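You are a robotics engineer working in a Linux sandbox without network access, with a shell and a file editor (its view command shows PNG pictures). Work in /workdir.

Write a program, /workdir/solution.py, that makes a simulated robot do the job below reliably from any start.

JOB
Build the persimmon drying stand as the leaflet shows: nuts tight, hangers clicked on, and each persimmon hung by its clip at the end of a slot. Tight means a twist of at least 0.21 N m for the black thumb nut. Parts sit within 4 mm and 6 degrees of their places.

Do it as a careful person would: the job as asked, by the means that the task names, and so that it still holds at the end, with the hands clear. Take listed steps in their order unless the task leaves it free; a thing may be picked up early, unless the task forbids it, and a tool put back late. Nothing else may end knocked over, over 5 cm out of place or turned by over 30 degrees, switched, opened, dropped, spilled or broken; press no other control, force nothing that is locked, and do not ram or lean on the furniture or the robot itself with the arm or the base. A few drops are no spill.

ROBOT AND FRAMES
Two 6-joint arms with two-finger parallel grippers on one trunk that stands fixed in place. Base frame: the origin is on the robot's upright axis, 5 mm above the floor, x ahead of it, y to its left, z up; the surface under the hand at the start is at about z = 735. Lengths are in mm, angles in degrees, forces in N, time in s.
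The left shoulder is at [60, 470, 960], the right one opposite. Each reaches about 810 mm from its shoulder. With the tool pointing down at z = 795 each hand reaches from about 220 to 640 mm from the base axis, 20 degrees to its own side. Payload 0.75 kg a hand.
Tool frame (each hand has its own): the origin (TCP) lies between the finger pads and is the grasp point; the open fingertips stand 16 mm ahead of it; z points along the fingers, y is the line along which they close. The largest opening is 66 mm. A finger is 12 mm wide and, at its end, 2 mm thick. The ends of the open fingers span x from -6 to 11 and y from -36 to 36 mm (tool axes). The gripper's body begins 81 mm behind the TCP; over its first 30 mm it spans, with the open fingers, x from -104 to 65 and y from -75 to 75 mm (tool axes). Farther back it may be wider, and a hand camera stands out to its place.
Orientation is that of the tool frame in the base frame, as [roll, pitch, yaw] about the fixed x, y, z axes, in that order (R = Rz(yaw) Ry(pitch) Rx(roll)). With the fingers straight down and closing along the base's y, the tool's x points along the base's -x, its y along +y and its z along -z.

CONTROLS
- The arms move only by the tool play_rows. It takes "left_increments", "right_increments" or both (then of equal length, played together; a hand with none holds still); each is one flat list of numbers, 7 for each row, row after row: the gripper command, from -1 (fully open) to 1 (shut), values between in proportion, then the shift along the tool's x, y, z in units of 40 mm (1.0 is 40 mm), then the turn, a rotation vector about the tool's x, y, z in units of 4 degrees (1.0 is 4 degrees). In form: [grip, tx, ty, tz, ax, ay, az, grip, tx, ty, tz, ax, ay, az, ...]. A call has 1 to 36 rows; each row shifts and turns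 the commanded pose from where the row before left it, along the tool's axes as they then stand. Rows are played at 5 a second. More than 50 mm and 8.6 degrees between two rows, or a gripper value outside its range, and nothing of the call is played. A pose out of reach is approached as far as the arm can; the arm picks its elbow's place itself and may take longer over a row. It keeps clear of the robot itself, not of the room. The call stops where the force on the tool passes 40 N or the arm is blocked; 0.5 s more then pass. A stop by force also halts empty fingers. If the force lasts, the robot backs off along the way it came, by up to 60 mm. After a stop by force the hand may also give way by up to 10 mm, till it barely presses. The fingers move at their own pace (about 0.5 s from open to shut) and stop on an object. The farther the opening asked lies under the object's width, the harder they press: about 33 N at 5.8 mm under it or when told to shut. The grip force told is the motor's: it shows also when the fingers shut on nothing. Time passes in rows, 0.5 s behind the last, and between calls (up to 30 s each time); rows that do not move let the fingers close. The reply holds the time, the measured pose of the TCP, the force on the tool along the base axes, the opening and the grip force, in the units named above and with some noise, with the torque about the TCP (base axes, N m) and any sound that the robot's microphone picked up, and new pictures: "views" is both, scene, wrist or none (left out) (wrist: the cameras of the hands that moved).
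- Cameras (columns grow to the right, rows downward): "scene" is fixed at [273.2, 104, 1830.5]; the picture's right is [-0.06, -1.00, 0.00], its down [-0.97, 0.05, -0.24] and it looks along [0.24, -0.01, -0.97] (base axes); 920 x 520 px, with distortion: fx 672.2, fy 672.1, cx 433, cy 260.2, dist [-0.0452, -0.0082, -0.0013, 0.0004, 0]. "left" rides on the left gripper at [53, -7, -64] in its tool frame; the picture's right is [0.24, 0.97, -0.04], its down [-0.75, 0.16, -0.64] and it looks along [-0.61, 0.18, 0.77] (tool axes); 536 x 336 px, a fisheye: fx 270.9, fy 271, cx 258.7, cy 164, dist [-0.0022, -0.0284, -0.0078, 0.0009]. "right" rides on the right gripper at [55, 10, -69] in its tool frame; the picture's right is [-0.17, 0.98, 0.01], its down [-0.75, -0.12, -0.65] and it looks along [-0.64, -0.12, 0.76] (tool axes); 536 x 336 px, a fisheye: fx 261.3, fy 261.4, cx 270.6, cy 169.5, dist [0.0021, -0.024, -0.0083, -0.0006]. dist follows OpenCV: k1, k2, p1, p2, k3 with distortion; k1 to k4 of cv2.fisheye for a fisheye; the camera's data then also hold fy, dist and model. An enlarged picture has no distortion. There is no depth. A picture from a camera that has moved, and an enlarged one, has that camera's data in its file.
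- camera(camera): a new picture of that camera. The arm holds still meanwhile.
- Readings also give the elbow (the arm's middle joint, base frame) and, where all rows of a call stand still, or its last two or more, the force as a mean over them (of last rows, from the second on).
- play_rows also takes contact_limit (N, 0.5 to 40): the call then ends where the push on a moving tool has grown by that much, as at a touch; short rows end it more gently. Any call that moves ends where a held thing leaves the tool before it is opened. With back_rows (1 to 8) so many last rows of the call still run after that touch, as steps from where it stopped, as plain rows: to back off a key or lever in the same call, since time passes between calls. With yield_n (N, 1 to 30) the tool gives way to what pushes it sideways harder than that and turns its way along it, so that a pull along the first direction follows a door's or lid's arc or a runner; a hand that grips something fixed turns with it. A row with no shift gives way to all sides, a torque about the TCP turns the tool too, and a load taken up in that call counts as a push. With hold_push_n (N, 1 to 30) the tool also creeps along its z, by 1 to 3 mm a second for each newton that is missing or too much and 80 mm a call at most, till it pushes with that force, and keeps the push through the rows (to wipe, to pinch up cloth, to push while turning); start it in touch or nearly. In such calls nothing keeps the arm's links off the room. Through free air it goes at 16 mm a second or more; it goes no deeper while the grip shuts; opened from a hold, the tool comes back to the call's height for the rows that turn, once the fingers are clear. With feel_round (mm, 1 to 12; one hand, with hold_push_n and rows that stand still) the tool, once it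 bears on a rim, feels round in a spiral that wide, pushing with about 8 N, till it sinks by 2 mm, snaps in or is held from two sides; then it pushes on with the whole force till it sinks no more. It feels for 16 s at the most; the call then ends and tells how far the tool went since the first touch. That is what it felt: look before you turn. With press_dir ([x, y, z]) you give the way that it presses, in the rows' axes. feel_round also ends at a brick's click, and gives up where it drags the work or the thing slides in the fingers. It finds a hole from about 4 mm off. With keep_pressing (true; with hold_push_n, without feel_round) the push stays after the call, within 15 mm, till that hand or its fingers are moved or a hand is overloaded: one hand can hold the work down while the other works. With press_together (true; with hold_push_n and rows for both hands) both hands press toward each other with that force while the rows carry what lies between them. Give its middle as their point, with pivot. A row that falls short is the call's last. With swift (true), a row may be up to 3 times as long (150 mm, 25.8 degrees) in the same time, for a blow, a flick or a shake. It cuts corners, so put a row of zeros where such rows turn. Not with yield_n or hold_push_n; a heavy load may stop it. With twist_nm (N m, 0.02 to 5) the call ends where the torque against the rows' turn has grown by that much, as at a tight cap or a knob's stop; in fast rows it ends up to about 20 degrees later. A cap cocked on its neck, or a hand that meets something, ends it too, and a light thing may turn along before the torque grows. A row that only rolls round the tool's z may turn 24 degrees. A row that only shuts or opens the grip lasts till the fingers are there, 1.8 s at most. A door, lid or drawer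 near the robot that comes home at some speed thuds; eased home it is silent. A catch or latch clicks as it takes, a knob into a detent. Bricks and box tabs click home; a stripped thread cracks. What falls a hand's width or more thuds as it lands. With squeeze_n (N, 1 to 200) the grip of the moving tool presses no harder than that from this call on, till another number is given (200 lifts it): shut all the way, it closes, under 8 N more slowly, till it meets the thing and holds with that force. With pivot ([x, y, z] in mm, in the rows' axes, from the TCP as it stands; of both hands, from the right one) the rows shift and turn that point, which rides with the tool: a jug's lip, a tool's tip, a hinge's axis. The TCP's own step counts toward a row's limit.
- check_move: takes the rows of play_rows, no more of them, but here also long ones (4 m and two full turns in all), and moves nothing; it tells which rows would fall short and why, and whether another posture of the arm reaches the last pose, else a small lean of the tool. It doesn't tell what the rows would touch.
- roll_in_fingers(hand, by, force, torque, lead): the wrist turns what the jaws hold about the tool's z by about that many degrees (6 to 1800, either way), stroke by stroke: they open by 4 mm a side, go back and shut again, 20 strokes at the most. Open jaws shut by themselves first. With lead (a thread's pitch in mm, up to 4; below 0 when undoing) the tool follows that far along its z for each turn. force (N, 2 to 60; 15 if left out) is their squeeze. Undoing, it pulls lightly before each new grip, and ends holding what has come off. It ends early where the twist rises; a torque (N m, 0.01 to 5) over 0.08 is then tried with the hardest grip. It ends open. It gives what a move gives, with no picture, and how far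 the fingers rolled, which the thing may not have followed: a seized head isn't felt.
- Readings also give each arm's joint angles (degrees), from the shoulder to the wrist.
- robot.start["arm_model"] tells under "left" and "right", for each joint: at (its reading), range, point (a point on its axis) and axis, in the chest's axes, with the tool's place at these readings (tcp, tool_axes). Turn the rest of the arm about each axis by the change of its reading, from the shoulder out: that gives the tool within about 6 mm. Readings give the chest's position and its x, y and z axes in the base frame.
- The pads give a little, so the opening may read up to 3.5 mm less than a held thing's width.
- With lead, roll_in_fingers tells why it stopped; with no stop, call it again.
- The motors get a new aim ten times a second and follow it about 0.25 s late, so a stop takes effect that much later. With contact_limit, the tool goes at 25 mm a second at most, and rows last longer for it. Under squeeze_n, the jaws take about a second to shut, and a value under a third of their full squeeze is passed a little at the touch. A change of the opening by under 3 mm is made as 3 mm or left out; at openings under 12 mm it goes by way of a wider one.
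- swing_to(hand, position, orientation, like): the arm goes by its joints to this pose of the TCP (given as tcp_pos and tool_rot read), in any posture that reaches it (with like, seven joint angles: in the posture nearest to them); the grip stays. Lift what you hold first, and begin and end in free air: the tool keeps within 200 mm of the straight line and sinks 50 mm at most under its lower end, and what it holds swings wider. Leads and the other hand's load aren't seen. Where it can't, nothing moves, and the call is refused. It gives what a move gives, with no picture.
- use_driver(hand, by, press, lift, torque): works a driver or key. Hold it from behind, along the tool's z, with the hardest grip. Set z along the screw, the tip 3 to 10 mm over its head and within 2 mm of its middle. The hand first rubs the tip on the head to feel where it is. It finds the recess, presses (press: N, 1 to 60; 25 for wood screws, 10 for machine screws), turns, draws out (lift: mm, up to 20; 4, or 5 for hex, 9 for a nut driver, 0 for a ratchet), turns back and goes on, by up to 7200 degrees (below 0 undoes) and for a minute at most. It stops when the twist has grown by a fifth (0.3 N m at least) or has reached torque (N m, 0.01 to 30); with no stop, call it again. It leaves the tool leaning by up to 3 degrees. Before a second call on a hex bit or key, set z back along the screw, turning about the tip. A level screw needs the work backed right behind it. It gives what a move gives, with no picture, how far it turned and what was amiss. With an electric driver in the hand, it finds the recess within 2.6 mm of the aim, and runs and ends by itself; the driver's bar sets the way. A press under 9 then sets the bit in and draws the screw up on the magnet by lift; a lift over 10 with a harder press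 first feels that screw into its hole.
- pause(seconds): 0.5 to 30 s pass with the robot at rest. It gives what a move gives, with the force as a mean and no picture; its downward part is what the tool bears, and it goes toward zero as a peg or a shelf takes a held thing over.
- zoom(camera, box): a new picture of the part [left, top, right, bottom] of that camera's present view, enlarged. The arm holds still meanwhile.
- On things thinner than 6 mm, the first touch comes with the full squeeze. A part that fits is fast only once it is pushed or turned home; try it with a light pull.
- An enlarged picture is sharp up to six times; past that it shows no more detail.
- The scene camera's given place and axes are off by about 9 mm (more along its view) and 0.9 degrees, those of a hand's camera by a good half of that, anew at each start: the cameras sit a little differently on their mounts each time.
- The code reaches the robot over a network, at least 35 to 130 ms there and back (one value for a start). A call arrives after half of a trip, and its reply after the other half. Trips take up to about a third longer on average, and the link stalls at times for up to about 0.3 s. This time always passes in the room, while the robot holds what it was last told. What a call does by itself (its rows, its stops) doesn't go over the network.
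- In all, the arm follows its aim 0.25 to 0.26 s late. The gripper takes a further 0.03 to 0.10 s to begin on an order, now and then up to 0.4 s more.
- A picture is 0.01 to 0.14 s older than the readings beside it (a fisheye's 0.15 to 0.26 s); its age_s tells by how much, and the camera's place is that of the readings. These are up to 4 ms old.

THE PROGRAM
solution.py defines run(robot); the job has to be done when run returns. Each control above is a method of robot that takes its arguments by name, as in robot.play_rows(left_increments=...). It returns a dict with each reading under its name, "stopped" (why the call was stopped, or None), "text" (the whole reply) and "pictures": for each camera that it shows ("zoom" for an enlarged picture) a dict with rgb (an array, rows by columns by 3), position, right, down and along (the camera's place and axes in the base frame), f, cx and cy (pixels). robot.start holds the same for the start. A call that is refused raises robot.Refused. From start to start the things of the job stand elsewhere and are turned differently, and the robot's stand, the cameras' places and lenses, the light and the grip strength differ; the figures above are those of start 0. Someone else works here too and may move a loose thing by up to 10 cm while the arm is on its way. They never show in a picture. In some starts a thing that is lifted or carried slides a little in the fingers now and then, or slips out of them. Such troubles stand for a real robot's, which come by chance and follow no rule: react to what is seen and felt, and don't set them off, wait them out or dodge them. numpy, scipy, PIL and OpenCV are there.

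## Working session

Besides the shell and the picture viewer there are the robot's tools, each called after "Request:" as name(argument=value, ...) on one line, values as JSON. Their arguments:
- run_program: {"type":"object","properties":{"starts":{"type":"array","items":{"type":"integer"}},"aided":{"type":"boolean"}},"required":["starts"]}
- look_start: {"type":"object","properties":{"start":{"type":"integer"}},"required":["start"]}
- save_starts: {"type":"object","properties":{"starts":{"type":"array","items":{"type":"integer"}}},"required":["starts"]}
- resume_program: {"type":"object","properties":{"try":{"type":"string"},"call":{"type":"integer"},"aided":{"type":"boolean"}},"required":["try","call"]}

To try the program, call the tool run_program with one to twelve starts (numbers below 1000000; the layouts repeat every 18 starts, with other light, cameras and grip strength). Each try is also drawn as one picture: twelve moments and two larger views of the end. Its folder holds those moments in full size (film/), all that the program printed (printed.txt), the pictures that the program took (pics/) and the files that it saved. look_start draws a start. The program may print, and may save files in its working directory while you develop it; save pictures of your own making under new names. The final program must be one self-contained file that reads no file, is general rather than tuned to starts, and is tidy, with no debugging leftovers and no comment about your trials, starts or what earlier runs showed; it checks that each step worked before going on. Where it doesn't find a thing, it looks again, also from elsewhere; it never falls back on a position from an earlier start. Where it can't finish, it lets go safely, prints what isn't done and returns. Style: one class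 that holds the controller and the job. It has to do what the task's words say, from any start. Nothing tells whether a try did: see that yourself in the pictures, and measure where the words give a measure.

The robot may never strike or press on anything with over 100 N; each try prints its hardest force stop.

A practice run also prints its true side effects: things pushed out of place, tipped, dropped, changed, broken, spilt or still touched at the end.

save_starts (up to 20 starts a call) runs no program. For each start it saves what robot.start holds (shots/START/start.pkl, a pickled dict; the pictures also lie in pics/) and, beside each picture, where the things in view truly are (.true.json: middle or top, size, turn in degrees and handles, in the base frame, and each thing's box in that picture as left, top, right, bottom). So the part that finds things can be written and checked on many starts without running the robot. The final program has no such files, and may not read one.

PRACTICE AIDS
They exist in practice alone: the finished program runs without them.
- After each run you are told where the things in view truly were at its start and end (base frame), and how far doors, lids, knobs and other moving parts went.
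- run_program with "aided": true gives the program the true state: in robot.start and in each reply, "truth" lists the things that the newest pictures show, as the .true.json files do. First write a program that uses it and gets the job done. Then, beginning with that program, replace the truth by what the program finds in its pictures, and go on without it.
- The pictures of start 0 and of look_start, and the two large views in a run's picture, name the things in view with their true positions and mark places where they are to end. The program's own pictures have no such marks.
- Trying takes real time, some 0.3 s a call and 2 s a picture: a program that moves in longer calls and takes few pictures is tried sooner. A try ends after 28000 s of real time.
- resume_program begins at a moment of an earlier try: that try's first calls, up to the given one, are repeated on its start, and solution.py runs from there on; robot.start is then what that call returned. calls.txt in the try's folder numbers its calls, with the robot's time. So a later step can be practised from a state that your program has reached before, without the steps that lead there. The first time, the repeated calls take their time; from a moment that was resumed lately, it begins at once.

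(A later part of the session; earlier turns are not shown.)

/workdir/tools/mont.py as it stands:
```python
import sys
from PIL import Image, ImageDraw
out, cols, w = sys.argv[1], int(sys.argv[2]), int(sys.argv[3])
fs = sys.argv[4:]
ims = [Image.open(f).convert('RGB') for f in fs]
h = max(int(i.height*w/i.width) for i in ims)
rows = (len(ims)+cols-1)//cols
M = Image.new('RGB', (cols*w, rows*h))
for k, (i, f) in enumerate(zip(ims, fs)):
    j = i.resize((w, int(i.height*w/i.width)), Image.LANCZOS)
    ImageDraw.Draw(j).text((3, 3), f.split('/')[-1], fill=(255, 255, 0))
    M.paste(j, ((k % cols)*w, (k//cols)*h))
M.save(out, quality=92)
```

View /workdir/tmp/a.jpg

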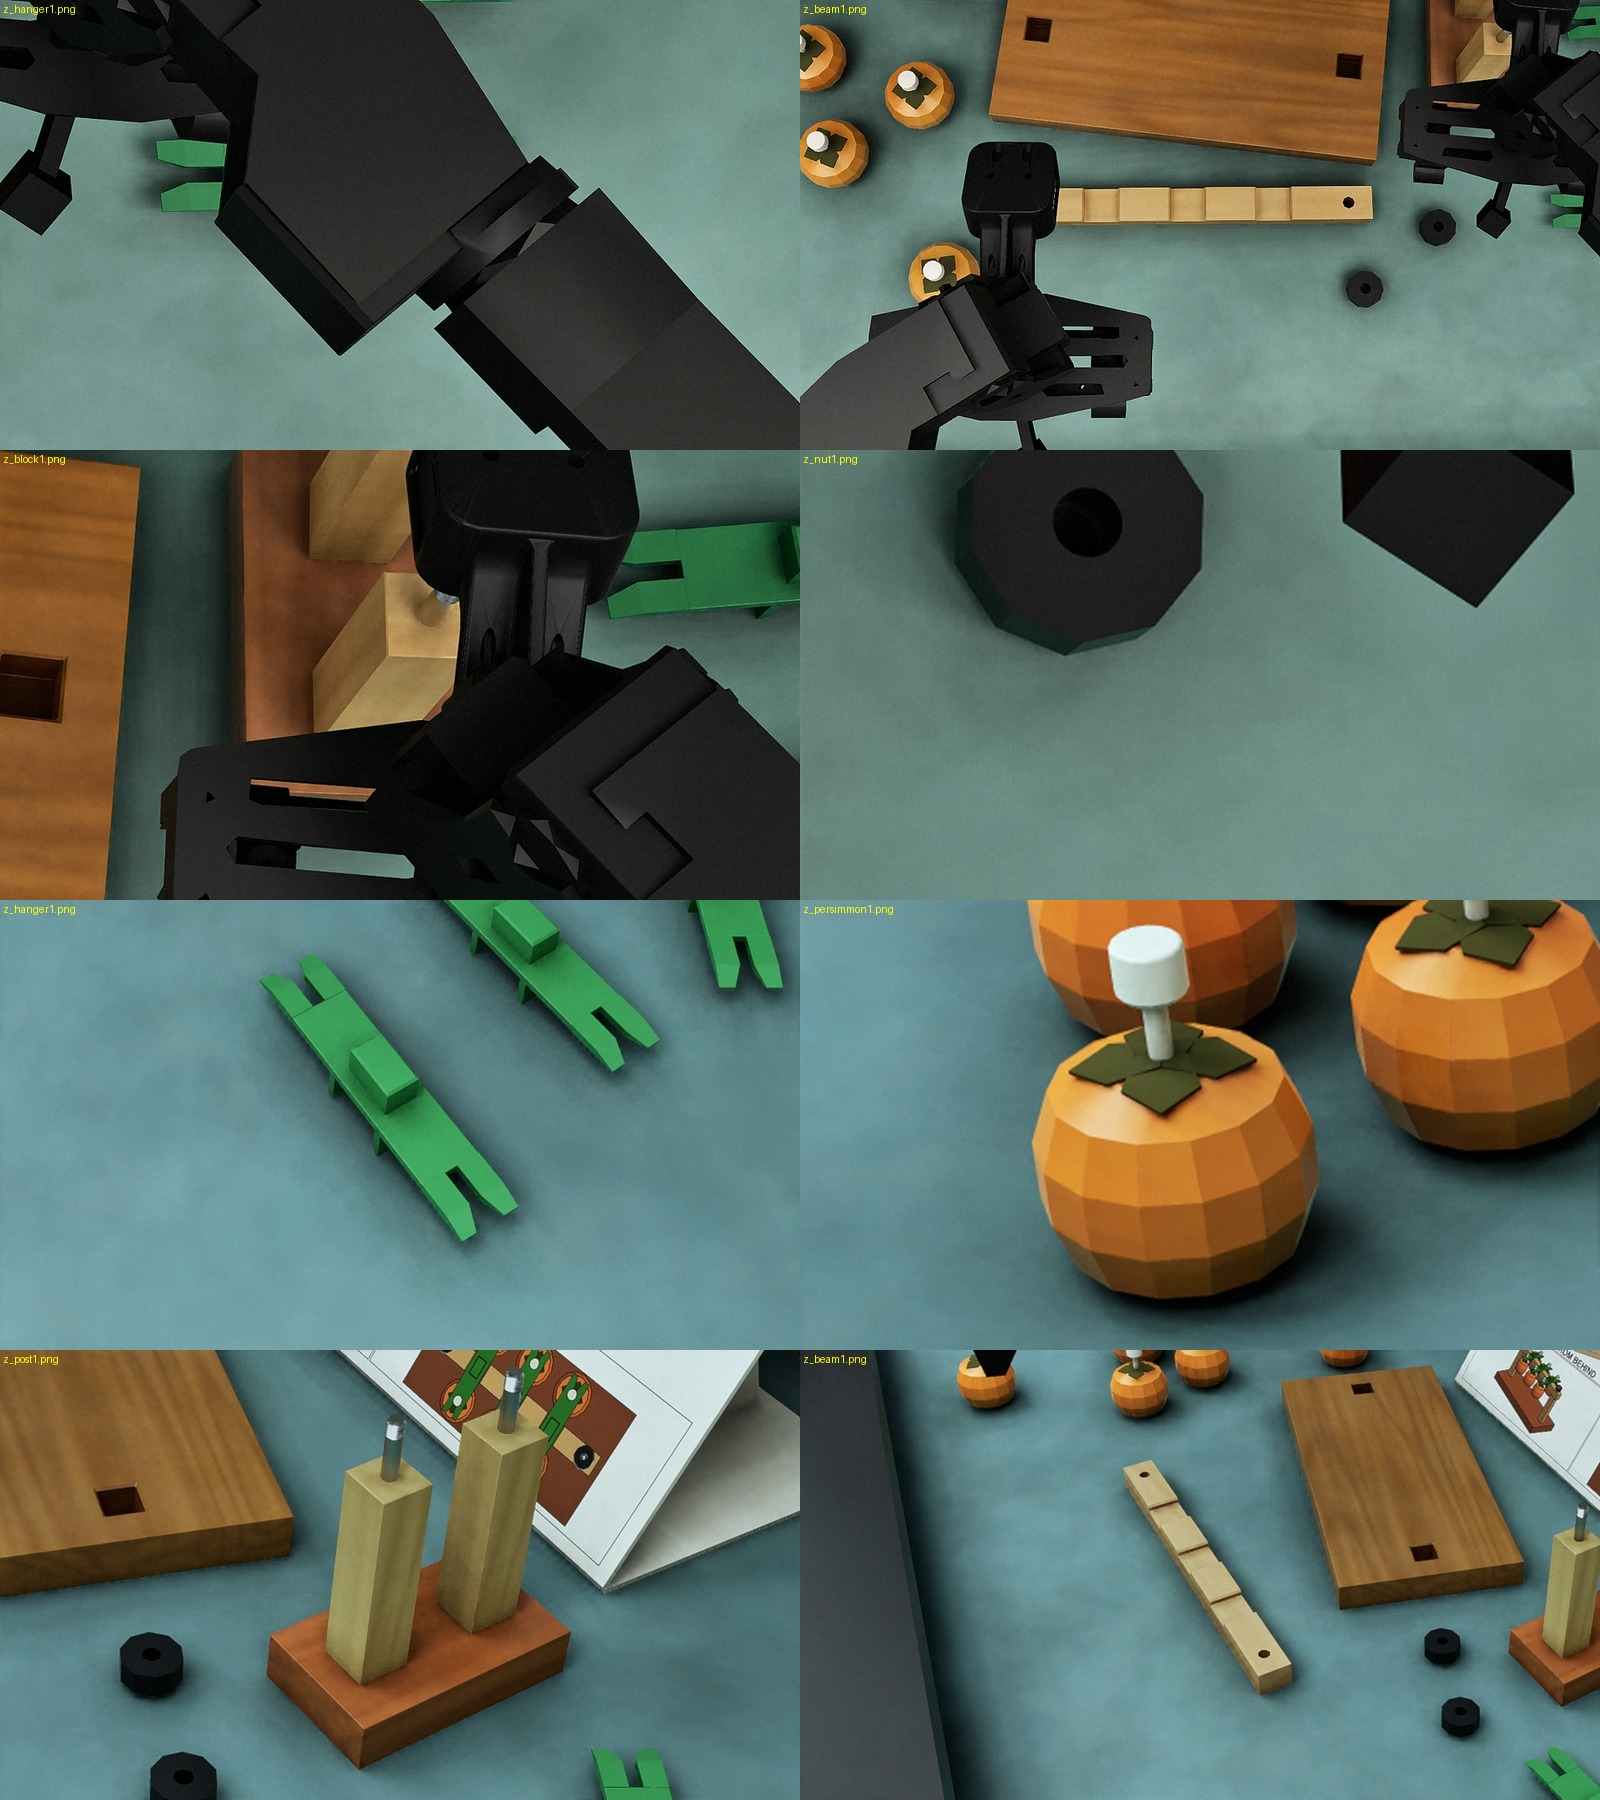

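```bash
cd /workdir && cat > solution.py <<'EOF'
import numpy as np, pickle, time, os
from PIL import Image
from scipy.spatial.transform import Rotation as Rot
np.set_printoptions(precision=2, suppress=True, linewidth=200)
def run(robot):
    print(os.getcwd(), os.path.exists('/workdir/tools/mont.py'), os.cpu_count())
    def show(tag, r, h='right'):
        print(tag, 't', r['clock'], r[h+'_tcp_pos'], r[h+'_tool_rot'], r[h+'_force'], r[h+'_wrist_torque'], r[h+'_opening'], r['stopped'])
    def rows(rs, **k):
        t=time.time()
        r = robot.play_rows(right_increments=[float(x) for row in rs for x in row], **k)
        return r
    show('start', robot.start)
    r = rows([[-1,0,0,0,0,0,0]]); show('zero', r); print(r['text']); print(list(r.keys()))
    r = rows([[-1,0,0,0,0,0,0]]); show('zero', r)
    r = rows([[-1,0,0,0,0,0,0]]); show('zero', r)
    r = robot.pause(seconds=2); show('pause', r)
    r = rows([[-1,0,0,0.5,0,0,0]]*4); show('down80', r)
    r = rows([[-1,0,0,0,0,0,0]]); show('zero', r)
    r = robot.pause(seconds=2); show('pause', r)
    for ax in range(3):
        for sgn in (1,-1):
            for i in range(6):
                row=[-1,0,0,0,0,0,0]; row[1+ax]=sgn*1/40
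                r = rows([row]); show(f'ax{ax} {sgn}', r)
    for ax in range(3):
        for sgn in (1,-1):
            for i in range(4):
                row=[-1,0,0,0,0,0,0]; row[4+ax]=sgn*0.5/4
                r = rows([row]); show(f'rot{ax} {sgn}', r)
    t=time.time()
    r = robot.camera(camera='right'); print(time.time()-t, r['text'], list(r.keys()))
    Image.fromarray(r['pictures']['right']['rgb']).save('open.png')
    r = rows([[1,0,0,0,0,0,0]], views='wrist'); show('shut', r)
    Image.fromarray(r['pictures']['right']['rgb']).save('shut.png')
    t=time.time()
    r = robot.zoom(camera='right', box=[170,60,370,200]); print(time.time()-t, r['text'])
    q=r['pictures']['zoom']; print({a:(b if a!='rgb' else b.shape) for a,b in q.items()})
    Image.fromarray(q['rgb']).save('shutz.png')
    r = robot.zoom(camera='right', box=[0,0,535,335]); print(r['text'])
    q=r['pictures']['zoom']; print({a:(b if a!='rgb' else b.shape) for a,b in q.items()})
    Image.fromarray(q['rgb']).save('shutz2.png')
    r = robot.zoom(camera='right', box=[20,20,200,200]); print(r['text'])
    q=r['pictures']['zoom']; print({a:(b if a!='rgb' else b.shape) for a,b in q.items()})
    Image.fromarray(q['rgb']).save('shutz3.png')
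    r = robot.check_move(right_increments=[1,-10,0,0,0,0,0]); print(r)
EOF
```

```text
(no output)
```

Request:
run_program(starts=[16])

```text
start 16: the program ran to its end; ended at 59 s after 73 calls; force stops 0; side effects: none; picture: runs/003_start16/film.png
truly, at the start (base frame, mm): drying stand sole middle [566.0, -1.0, 760.0], turned -97.0 degrees; notched beam middle [425.0, 5.0, 757.0], turned -90.0 degrees; stand post middle [538.0, -249.0, 833.0], turned 87.0 degrees; stand post middle [604.0, -252.0, 833.0], turned 176.0 degrees; peeled persimmon middle [363.0, 212.0, 786.0], turned -127.0 degrees; peeled persimmon middle [523.0, 241.0, 786.0], turned -82.0 degrees; peeled persimmon middle [651.0, 213.0, 786.0], turned -101.0 degrees; peeled persimmon middle [471.0, 313.0, 786.0], turned -67.0 degrees; peeled persimmon middle [558.0, 339.0, 786.0], turned -84.0 degrees; peeled persimmon middle [658.0, 359.0, 786.0], turned -93.0 degrees; black thumb nut middle [404.0, -214.0, 754.0], turned -59.0 degrees; black thumb nut middle [351.0, -148.0, 754.0], turned -112.0 degrees; green fruit hanger middle [417.0, -389.0, 763.0], turned 0.0 degrees; green fruit hanger middle [503.0, -394.0, 763.0], turned 1.0 degrees; green fruit hanger middle [593.0, -416.0, 763.0], turned 4.0 degrees; post block middle [571.0, -251.0, 760.0], turned -93.0 degrees
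truly, at the end (base frame, mm): drying stand sole middle [566.0, -1.0, 760.0], turned -97.0 degrees; notched beam middle [425.0, 5.0, 757.0], turned -90.0 degrees; stand post middle [538.0, -249.0, 833.0], turned 87.0 degrees; stand post middle [604.0, -252.0, 833.0], turned 176.0 degrees; peeled persimmon middle [363.0, 212.0, 786.0], turned -127.0 degrees; peeled persimmon middle [523.0, 241.0, 786.0], turned -82.0 degrees; peeled persimmon middle [651.0, 213.0, 786.0], turned -101.0 degrees; peeled persimmon middle [471.0, 313.0, 786.0], turned -67.0 degrees; peeled persimmon middle [558.0, 339.0, 786.0], turned -84.0 degrees; peeled persimmon middle [658.0, 359.0, 786.0], turned -93.0 degrees; black thumb nut middle [404.0, -214.0, 754.0], turned -59.0 degrees; black thumb nut middle [351.0, -148.0, 754.0], turned -112.0 degrees; green fruit hanger middle [417.0, -389.0, 763.0], turned 0.0 degrees; green fruit hanger middle [503.0, -394.0, 763.0], turned 1.0 degrees; green fruit hanger middle [593.0, -416.0, 763.0], turned 4.0 degrees; post block middle [571.0, -251.0, 760.0], turned -93.0 degrees
, 1.9, 2.5] [-0.09, 0.21, 0.02] 66.0 None
rot1 -1 t 49.6 [419.2, -212.0, 910.2] [-179.8, -1.2, -179.8] [3.3, 2.7, 2.2] [-0.06, 0.2, 0.03] 66.0 None
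rot1 -1 t 50.4 [418.1, -212.3, 906.6] [-179.6, -0.9, -179.9] [6.9, 3.2, 1.1] [-0.08, 0.2, 0.0] 66.0 None
rot2 1 t 51.1 [417.7, -211.9, 906.6] [-179.3, -0.7, 179.6] [5.3, 4.6, 1.4] [-0.04, 0.2, 0.01] 66.0 None
rot2 1 t 51.9 [417.5, -211.8, 906.5] [-179.4, -0.7, 179.2] [3.2, 3.5, 0.1] [-0.05, -0.01, 0.02] 66.0 None
rot2 1 t 52.7 [417.5, -211.5, 905.5] [-179.5, -0.6, 178.9] [6.5, 5.1, 1.3] [-0.14, 0.2, 0.0] 66.0 None
rot2 1 t 53.5 [417.0, -211.2, 905.5] [-179.6, -0.7, 178.3] [1.1, 1.5, -2.5] [0.09, -0.23, 0.03] 66.0 None
rot2 -1 t 54.3 [417.5, -211.9, 905.5] [-179.4, -0.6, 178.4] [3.1, 2.4, -0.3] [0.04, -0.14, 0.02] 66.0 None
rot2 -1 t 55.0 [417.2, -211.5, 905.5] [-179.5, -0.7, 178.7] [-0.7, 0.0, -1.9] [0.08, -0.17, -0.05] 66.0 None
rot2 -1 t 55.8 [416.3, -212.5, 905.5] [-179.3, -1.0, 179.1] [-0.1, -0.1, -0.1] [-0.11, 0.15, -0.02] 66.0 None
rot2 -1 t 56.6 [416.5, -212.4, 905.5] [-179.3, -0.9, 179.8] [-0.6, -0.1, -0.8] [-0.13, 0.18, -0.04] 66.0 None
0.5467896461486816 taken ['stopped', 'text', 'taken', 'pictures']
shut t 57.9 [416.5, -212.4, 905.5] [-179.3, -0.9, 179.8] [1.5, -0.6, -0.1] [-0.09, 0.16, -0.02] 0.0 None
0.5717854499816895 2.40 times; it has an f, cx and cy of its own
{'position': array([ 368.1, -200.4,  972.2]), 'right': array([ 0.25,  0.96, -0.11]), 'down': array([ 0.76, -0.12,  0.64]), 'along': array([ 0.6 , -0.24, -0.76]), 'f': 600.6, 'cx': 301.4, 'cy': 352.8, 'age_s': 0.215, 'rgb': (536, 536, 3)}
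0.50 times; it has an f, cx and cy of its own
{'position': array([ 368.1, -200.4,  972.2]), 'right': array([ 0.25,  0.96, -0.11]), 'down': array([ 0.76, -0.12,  0.64]), 'along': array([ 0.6 , -0.24, -0.76]), 'f': 125.0, 'cx': 267.8, 'cy': 267.8, 'age_s': 0.231, 'rgb': (536, 536, 3)}
0.88 times; it has an f, cx and cy of its own
{'position': array([ 368.1, -200.4,  972.2]), 'right': array([ 0.25,  0.96, -0.11]), 'down': array([ 0.76, -0.12,  0.64]), 'along': array([ 0.6 , -0.24, -0.76]), 'f': 221.4, 'cx': 474.7, 'cy': 474.7, 'age_s': 0.205, 'rgb': (536, 536, 3)}
{'stopped': None, 'text': 'right hand would fall short: row 1 (row 1: the arm is stretched; short by 233.0 mm and 0.0 degrees; no clear posture reaches the last pose from here)', 'right hand would fall short': 'row 1 (row 1: the arm is stretched; short by 233.0 mm and 0.0 degrees; no clear posture reaches the last pose from here)', 'pictures': {}}
```

```bash
cd /workdir && d=$(ls -d runs/* | tail -1); cat $d/printed.txt; python3 tools/mont.py tmp/a.jpg 3 600 $d/{open,shut,shutz,shutz2,shutz3}.png
```

```text
/workdir/runs/003_start16 True 2
start t 0.0 [417.5, -212.1, 987.7] [-179.6, -0.5, -180.0] [-0.2, -0.5, 0.2] [0.03, 0.01, 0.0] 66.0 None
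zero t 0.8 [417.6, -212.1, 987.8] [-179.5, -0.5, -180.0] [-4.0, -2.9, -2.4] [0.16, -0.14, 0.03] 66.0 None
clock: 0.8
left_tcp_pos: [273.0, 98.6, 1070.1]
left_tool_rot: [179.3, -0.4, 179.9]
left_force: [-2.2, 3.5, -2.8]
left_mean force: [-1.55, 2.74, -1.96]
left_wrist_torque: [-0.11, -0.07, 0.01]
left_opening: 66.0
left_grip_force: 0.0
left_joint angles: [60.2, 14.5, 0.0, 68.9, 0.0, 97.4, 60.0]
left_elbow: [126.2, 355.0, 1235.8]
right_tcp_pos: [417.6, -212.1, 987.8]
right_tool_rot: [-179.5, -0.5, -180.0]
right_force: [-4.0, -2.9, -2.4]
right_mean force: [-2.99, -2.5, -1.71]
right_wrist_torque: [0.16, -0.14, 0.03]
right_opening: 66.0
right_grip_force: 0.1
right_joint angles: [35.8, 17.4, 0.0, 80.6, -0.1, 82.8, 35.8]
right_elbow: [179.0, -384.0, 1228.9]
right joints allow a turn about the tool's z of: [140.0, -210.0]
chest position: [0.1, 0.2, 960.1]
chest axes: [[1.0, 0.0, 0.0], [0.0, 1.0, 0.0], [0.0, 0.0, 1.0]]
['stopped', 'text', 'clock', 'left_tcp_pos', 'left_tool_rot', 'left_force', 'left_mean force', 'left_wrist_torque', 'left_opening', 'left_grip_force', 'left_joint angles', 'left_elbow', 'right_tcp_pos', 'right_tool_rot', 'right_force', 'right_mean force', 'right_wrist_torque', 'right_opening', 'right_grip_force', 'right_joint angles', 'right_elbow', "right joints allow a turn about the tool's z of", 'chest position', 'chest axes', 'pictures']
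zero t 1.6 [417.6, -212.1, 987.8] [-179.5, -0.5, -180.0] [-4.1, -2.5, -2.9] [0.15, -0.14, 0.0] 66.0 None
zero t 2.3 [417.6, -212.1, 987.8] [-179.5, -0.5, -180.0] [-4.0, -3.6, -2.6] [0.19, -0.12, 0.01] 66.0 None
pause t 4.9 [417.6, -212.1, 987.8] [-179.5, -0.5, -180.0] [-3.5, -3.1, -2.2] [0.19, -0.15, 0.01] 66.0 None
down80 t 6.3 [417.3, -212.2, 916.0] [-180.0, 0.2, -179.9] [0.6, 0.3, 3.3] [-0.06, 0.19, 0.02] 66.0 None
zero t 7.0 [417.3, -212.2, 915.5] [-180.0, 0.2, -179.9] [2.2, 0.4, 2.5] [-0.08, 0.22, 0.03] 66.0 None
pause t 9.6 [417.3, -212.2, 915.5] [-180.0, 0.2, -179.9] [1.6, 0.5, 3.9] [-0.08, 0.21, 0.04] 66.0 None
ax0 1 t 10.4 [417.3, -212.2, 915.5] [-180.0, 0.2, -179.9] [0.7, 0.9, 4.0] [-0.08, 0.22, -0.01] 66.0 None
ax0 1 t 11.2 [417.1, -212.6, 914.8] [-179.9, 0.1, -179.9] [1.8, 0.1, 3.0] [-0.09, 0.2, 0.0] 66.0 None
ax0 1 t 11.9 [415.9, -212.9, 914.1] [-179.8, -0.1, -180.0] [2.3, 2.1, 2.7] [-0.07, 0.25, -0.04] 66.0 None
ax0 1 t 12.7 [415.9, -212.7, 913.2] [-179.9, 0.0, -180.0] [2.9, 0.8, 2.5] [-0.16, 0.12, 0.08] 66.0 None
ax0 1 t 13.5 [414.3, -212.8, 911.9] [-179.7, -0.2, -180.0] [4.4, 2.7, 2.3] [-0.19, 0.15, 0.01] 66.0 None
ax0 1 t 14.3 [413.4, -212.9, 910.8] [-179.7, -0.3, 180.0] [4.0, 3.0, 2.2] [-0.15, 0.15, 0.05] 66.0 None
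ax0 -1 t 15.0 [413.4, -212.9, 910.8] [-179.7, -0.3, 180.0] [0.7, 0.6, 2.0] [-0.14, 0.1, 0.02] 66.0 None
ax0 -1 t 15.8 [413.4, -212.9, 910.8] [-179.7, -0.3, 180.0] [2.5, 0.7, 1.9] [-0.13, 0.1, 0.0] 66.0 None
ax0 -1 t 16.6 [413.4, -212.8, 910.8] [-179.7, -0.3, 180.0] [-4.6, -3.8, 0.0] [-0.08, -0.09, 0.04] 66.0 None
ax0 -1 t 17.4 [413.8, -213.4, 910.8] [-179.7, -0.3, 180.0] [-5.8, -3.1, -0.2] [-0.01, -0.07, -0.04] 66.0 None
ax0 -1 t 18.1 [413.8, -213.4, 910.8] [-179.7, -0.3, 180.0] [-8.1, -5.2, -0.7] [0.0, -0.11, 0.01] 66.0 None
ax0 -1 t 18.9 [415.0, -213.1, 911.6] [-179.8, -0.1, 180.0] [-7.5, -6.1, -1.1] [0.09, -0.15, 0.0] 66.0 None
ax1 1 t 19.7 [415.4, -212.9, 911.7] [-179.8, -0.1, 180.0] [-8.9, -6.0, -1.8] [0.06, -0.2, 0.03] 66.0 None
ax1 1 t 20.5 [416.1, -212.4, 911.0] [-179.8, -0.1, 180.0] [-8.3, -6.5, -0.9] [0.03, -0.15, 0.0] 66.0 None
ax1 1 t 21.4 [416.7, -211.2, 911.1] [-179.8, -0.1, 180.0] [-8.6, -7.3, -0.9] [0.09, -0.23, 0.08] 66.0 None
ax1 1 t 22.1 [417.2, -210.5, 911.7] [-179.8, -0.1, 180.0] [-7.6, -6.9, -0.5] [0.03, -0.17, 0.05] 66.0 None
ax1 1 t 22.9 [417.7, -209.9, 911.6] [-179.8, -0.1, 180.0] [-7.4, -6.6, -1.1] [0.03, -0.19, 0.04] 66.0 None
ax1 1 t 23.7 [417.3, -208.6, 911.5] [-179.8, -0.1, 180.0] [-7.6, -6.8, -1.5] [0.1, -0.16, 0.02] 66.0 None
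ax1 -1 t 24.5 [417.3, -208.6, 911.5] [-179.8, -0.1, 180.0] [-4.8, -5.0, -1.1] [0.05, -0.14, 0.05] 66.0 None
ax1 -1 t 25.2 [417.3, -208.6, 911.4] [-179.8, -0.1, 180.0] [-4.1, -2.5, -0.5] [-0.02, -0.1, 0.03] 66.0 None
ax1 -1 t 26.2 [417.3, -208.6, 911.4] [-179.8, -0.1, 180.0] [-0.4, 0.5, 1.0] [-0.01, -0.11, 0.02] 66.0 None
ax1 -1 t 27.0 [417.4, -208.8, 911.4] [-179.8, -0.1, 180.0] [-0.6, 0.1, 0.8] [0.02, -0.08, -0.02] 66.0 None
ax1 -1 t 27.8 [417.4, -208.9, 911.4] [-179.8, -0.1, 180.0] [3.2, 3.4, 2.3] [-0.12, 0.08, 0.05] 66.0 None
ax1 -1 t 28.6 [417.5, -210.3, 910.6] [-179.7, -0.2, 180.0] [2.0, 2.1, 2.1] [-0.07, 0.09, -0.05] 66.0 None
ax2 1 t 29.3 [417.2, -210.7, 909.9] [-179.7, -0.3, -180.0] [3.7, 3.4, 2.1] [-0.15, 0.12, -0.01] 66.0 None
ax2 1 t 30.1 [417.2, -210.7, 909.7] [-179.7, -0.3, -180.0] [3.3, 4.3, 2.4] [-0.16, 0.16, 0.02] 66.0 None
ax2 1 t 30.9 [417.9, -210.7, 909.8] [-179.8, -0.1, -180.0] [2.8, 2.8, 3.2] [-0.14, 0.12, -0.01] 66.0 None
ax2 1 t 31.6 [418.0, -210.7, 909.1] [-179.9, 0.0, -180.0] [1.5, 3.0, 3.1] [-0.17, 0.13, 0.03] 66.0 None
ax2 1 t 32.4 [418.3, -210.9, 909.1] [-179.9, 0.0, -180.0] [0.2, 0.0, 3.4] [-0.17, 0.18, 0.05] 66.0 None
ax2 1 t 33.2 [419.3, -211.1, 909.1] [-180.0, 0.2, -180.0] [1.1, 2.5, 3.8] [-0.18, 0.13, 0.02] 66.0 None
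ax2 -1 t 34.0 [418.8, -211.6, 908.1] [-179.9, 0.1, -180.0] [-0.9, -0.7, 1.1] [0.0, -0.06, 0.0] 66.0 None
ax2 -1 t 34.8 [418.8, -211.6, 908.1] [-179.9, 0.1, -180.0] [-2.1, -1.3, 0.8] [0.07, -0.17, 0.01] 66.0 None
ax2 -1 t 35.5 [418.5, -211.9, 908.0] [-179.9, 0.0, 180.0] [-2.2, -1.7, -0.1] [0.06, -0.24, 0.01] 66.0 None
ax2 -1 t 36.3 [418.5, -211.9, 908.0] [-179.9, 0.0, 180.0] [-2.1, -1.3, 0.8] [0.08, -0.16, 0.03] 66.0 None
ax2 -1 t 37.1 [417.9, -212.1, 908.1] [-179.8, -0.2, 180.0] [-3.5, -2.1, -0.2] [0.07, -0.19, 0.01] 66.0 None
ax2 -1 t 37.9 [417.6, -212.3, 908.1] [-179.7, -0.3, 180.0] [-2.0, -1.6, -0.4] [0.1, -0.19, 0.0] 66.0 None
rot0 1 t 38.6 [416.8, -212.9, 908.2] [-179.2, -0.2, 179.9] [-2.6, -2.0, -1.3] [0.2, -0.13, 0.0] 66.0 None
rot0 1 t 39.5 [416.4, -214.2, 909.5] [-178.7, -0.5, 179.9] [-6.1, -5.5, -1.2] [0.13, -0.09, -0.02] 66.0 None
rot0 1 t 40.3 [416.6, -214.2, 910.0] [-178.3, -0.2, 179.8] [-8.2, -5.8, -2.2] [0.19, -0.16, -0.02] 66.0 None
rot0 1 t 41.1 [416.9, -213.8, 911.1] [-178.1, -0.3, 179.8] [-7.9, -6.1, -0.6] [0.17, -0.11, -0.02] 66.0 None
rot0 -1 t 41.8 [417.2, -213.8, 911.2] [-178.0, -0.3, 179.7] [-4.1, -3.7, 0.6] [-0.08, 0.23, -0.03] 66.0 None
rot0 -1 t 42.6 [417.4, -212.2, 911.0] [-178.5, -0.3, 179.8] [-2.8, -1.8, -0.3] [-0.09, 0.04, 0.0] 66.0 None
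rot0 -1 t 43.4 [417.9, -210.6, 911.0] [-179.0, -0.1, -179.8] [2.5, 2.4, 2.5] [-0.14, 0.1, 0.01] 66.0 None
rot0 -1 t 44.2 [417.3, -211.0, 908.3] [-179.3, -0.3, -179.8] [5.0, 3.9, 2.4] [-0.14, 0.13, -0.01] 66.0 None
rot1 1 t 45.0 [417.1, -210.9, 908.2] [-179.6, -0.5, -179.8] [-0.5, 1.5, 0.4] [0.03, -0.18, 0.03] 66.0 None
rot1 1 t 45.7 [415.7, -213.0, 909.3] [-179.4, -1.4, -179.8] [-7.2, -4.1, -1.1] [0.05, -0.2, 0.01] 66.0 None
rot1 1 t 46.5 [415.9, -212.5, 909.7] [-179.8, -1.5, -179.8] [-5.7, -3.4, -1.6] [0.07, -0.16, 0.02] 66.0 None
rot1 1 t 47.3 [416.2, -212.4, 911.3] [-179.7, -2.1, -179.8] [-8.9, -6.6, -0.9] [0.13, -0.2, 0.01] 66.0 None
rot1 -1 t 48.0 [416.4, -212.6, 911.2] [-179.6, -2.1, -179.8] [-4.6, -3.0, 0.9] [-0.06, 0.19, -0.04] 66.0 None
rot1 -1 t 48.8 [418.6, -212.0, 911.3] [-179.7, -1.4, -179.8] [3.3, 1.9, 2.5] [-0.09, 0.21, 0.02] 66.0 None
rot1 -1 t 49.6 [419.2, -212.0, 910.2] [-179.8, -1.2, -179.8] [3.3, 2.7, 2.2] [-0.06, 0.2, 0.03] 66.0 None
rot1 -1 t 50.4 [418.1, -212.3, 906.6] [-179.6, -0.9, -179.9] [6.9, 3.2, 1.1] [-0.08, 0.2, 0.0] 66.0 None
rot2 1 t 51.1 [417.7, -211.9, 906.6] [-179.3, -0.7, 179.6] [5.3, 4.6, 1.4] [-0.04, 0.2, 0.01] 66.0 None
rot2 1 t 51.9 [417.5, -211.8, 906.5] [-179.4, -0.7, 179.2] [3.2, 3.5, 0.1] [-0.05, -0.01, 0.02] 66.0 None
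rot2 1 t 52.7 [417.5, -211.5, 905.5] [-179.5, -0.6, 178.9] [6.5, 5.1, 1.3] [-0.14, 0.2, 0.0] 66.0 None
rot2 1 t 53.5 [417.0, -211.2, 905.5] [-179.6, -0.7, 178.3] [1.1, 1.5, -2.5] [0.09, -0.23, 0.03] 66.0 None
rot2 -1 t 54.3 [417.5, -211.9, 905.5] [-179.4, -0.6, 178.4] [3.1, 2.4, -0.3] [0.04, -0.14, 0.02] 66.0 None
rot2 -1 t 55.0 [417.2, -211.5, 905.5] [-179.5, -0.7, 178.7] [-0.7, 0.0, -1.9] [0.08, -0.17, -0.05] 66.0 None
rot2 -1 t 55.8 [416.3, -212.5, 905.5] [-179.3, -1.0, 179.1] [-0.1, -0.1, -0.1] [-0.11, 0.15, -0.02] 66.0 None
rot2 -1 t 56.6 [416.5, -212.4, 905.5] [-179.3, -0.9, 179.8] [-0.6, -0.1, -0.8] [-0.13, 0.18, -0.04] 66.0 None
0.5467896461486816 taken ['stopped', 'text', 'taken', 'pictures']
shut t 57.9 [416.5, -212.4, 905.5] [-179.3, -0.9, 179.8] [1.5, -0.6, -0.1] [-0.09, 0.16, -0.02] 0.0 None
0.5717854499816895 2.40 times; it has an f, cx and cy of its own
{'position': array([ 368.1, -200.4,  972.2]), 'right': array([ 0.25,  0.96, -0.11]), 'down': array([ 0.76, -0.12,  0.64]), 'along': array([ 0.6 , -0.24, -0.76]), 'f': 600.6, 'cx': 301.4, 'cy': 352.8, 'age_s': 0.215, 'rgb': (536, 536, 3)}
0.50 times; it has an f, cx and cy of its own
{'position': array([ 368.1, -200.4,  972.2]), 'right': array([ 0.25,  0.96, -0.11]), 'down': array([ 0.76, -0.12,  0.64]), 'along': array([ 0.6 , -0.24, -0.76]), 'f': 125.0, 'cx': 267.8, 'cy': 267.8, 'age_s': 0.231, 'rgb': (536, 536, 3)}
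0.88 times; it has an f, cx and cy of its own
{'position': array([ 368.1, -200.4,  972.2]), 'right': array([ 0.25,  0.96, -0.11]), 'down': array([ 0.76, -0.12,  0.64]), 'along': array([ 0.6 , -0.24, -0.76]), 'f': 221.4, 'cx': 474.7, 'cy': 474.7, 'age_s': 0.205, 'rgb': (536, 536, 3)}
{'stopped': None, 'text': 'right hand would fall short: row 1 (row 1: the arm is stretched; short by 233.0 mm and 0.0 degrees; no clear posture reaches the last pose from here)', 'right hand would fall short': 'row 1 (row 1: the arm is stretched; short by 233.0 mm and 0.0 degrees; no clear posture reaches the last pose from here)', 'pictures': {}}
```

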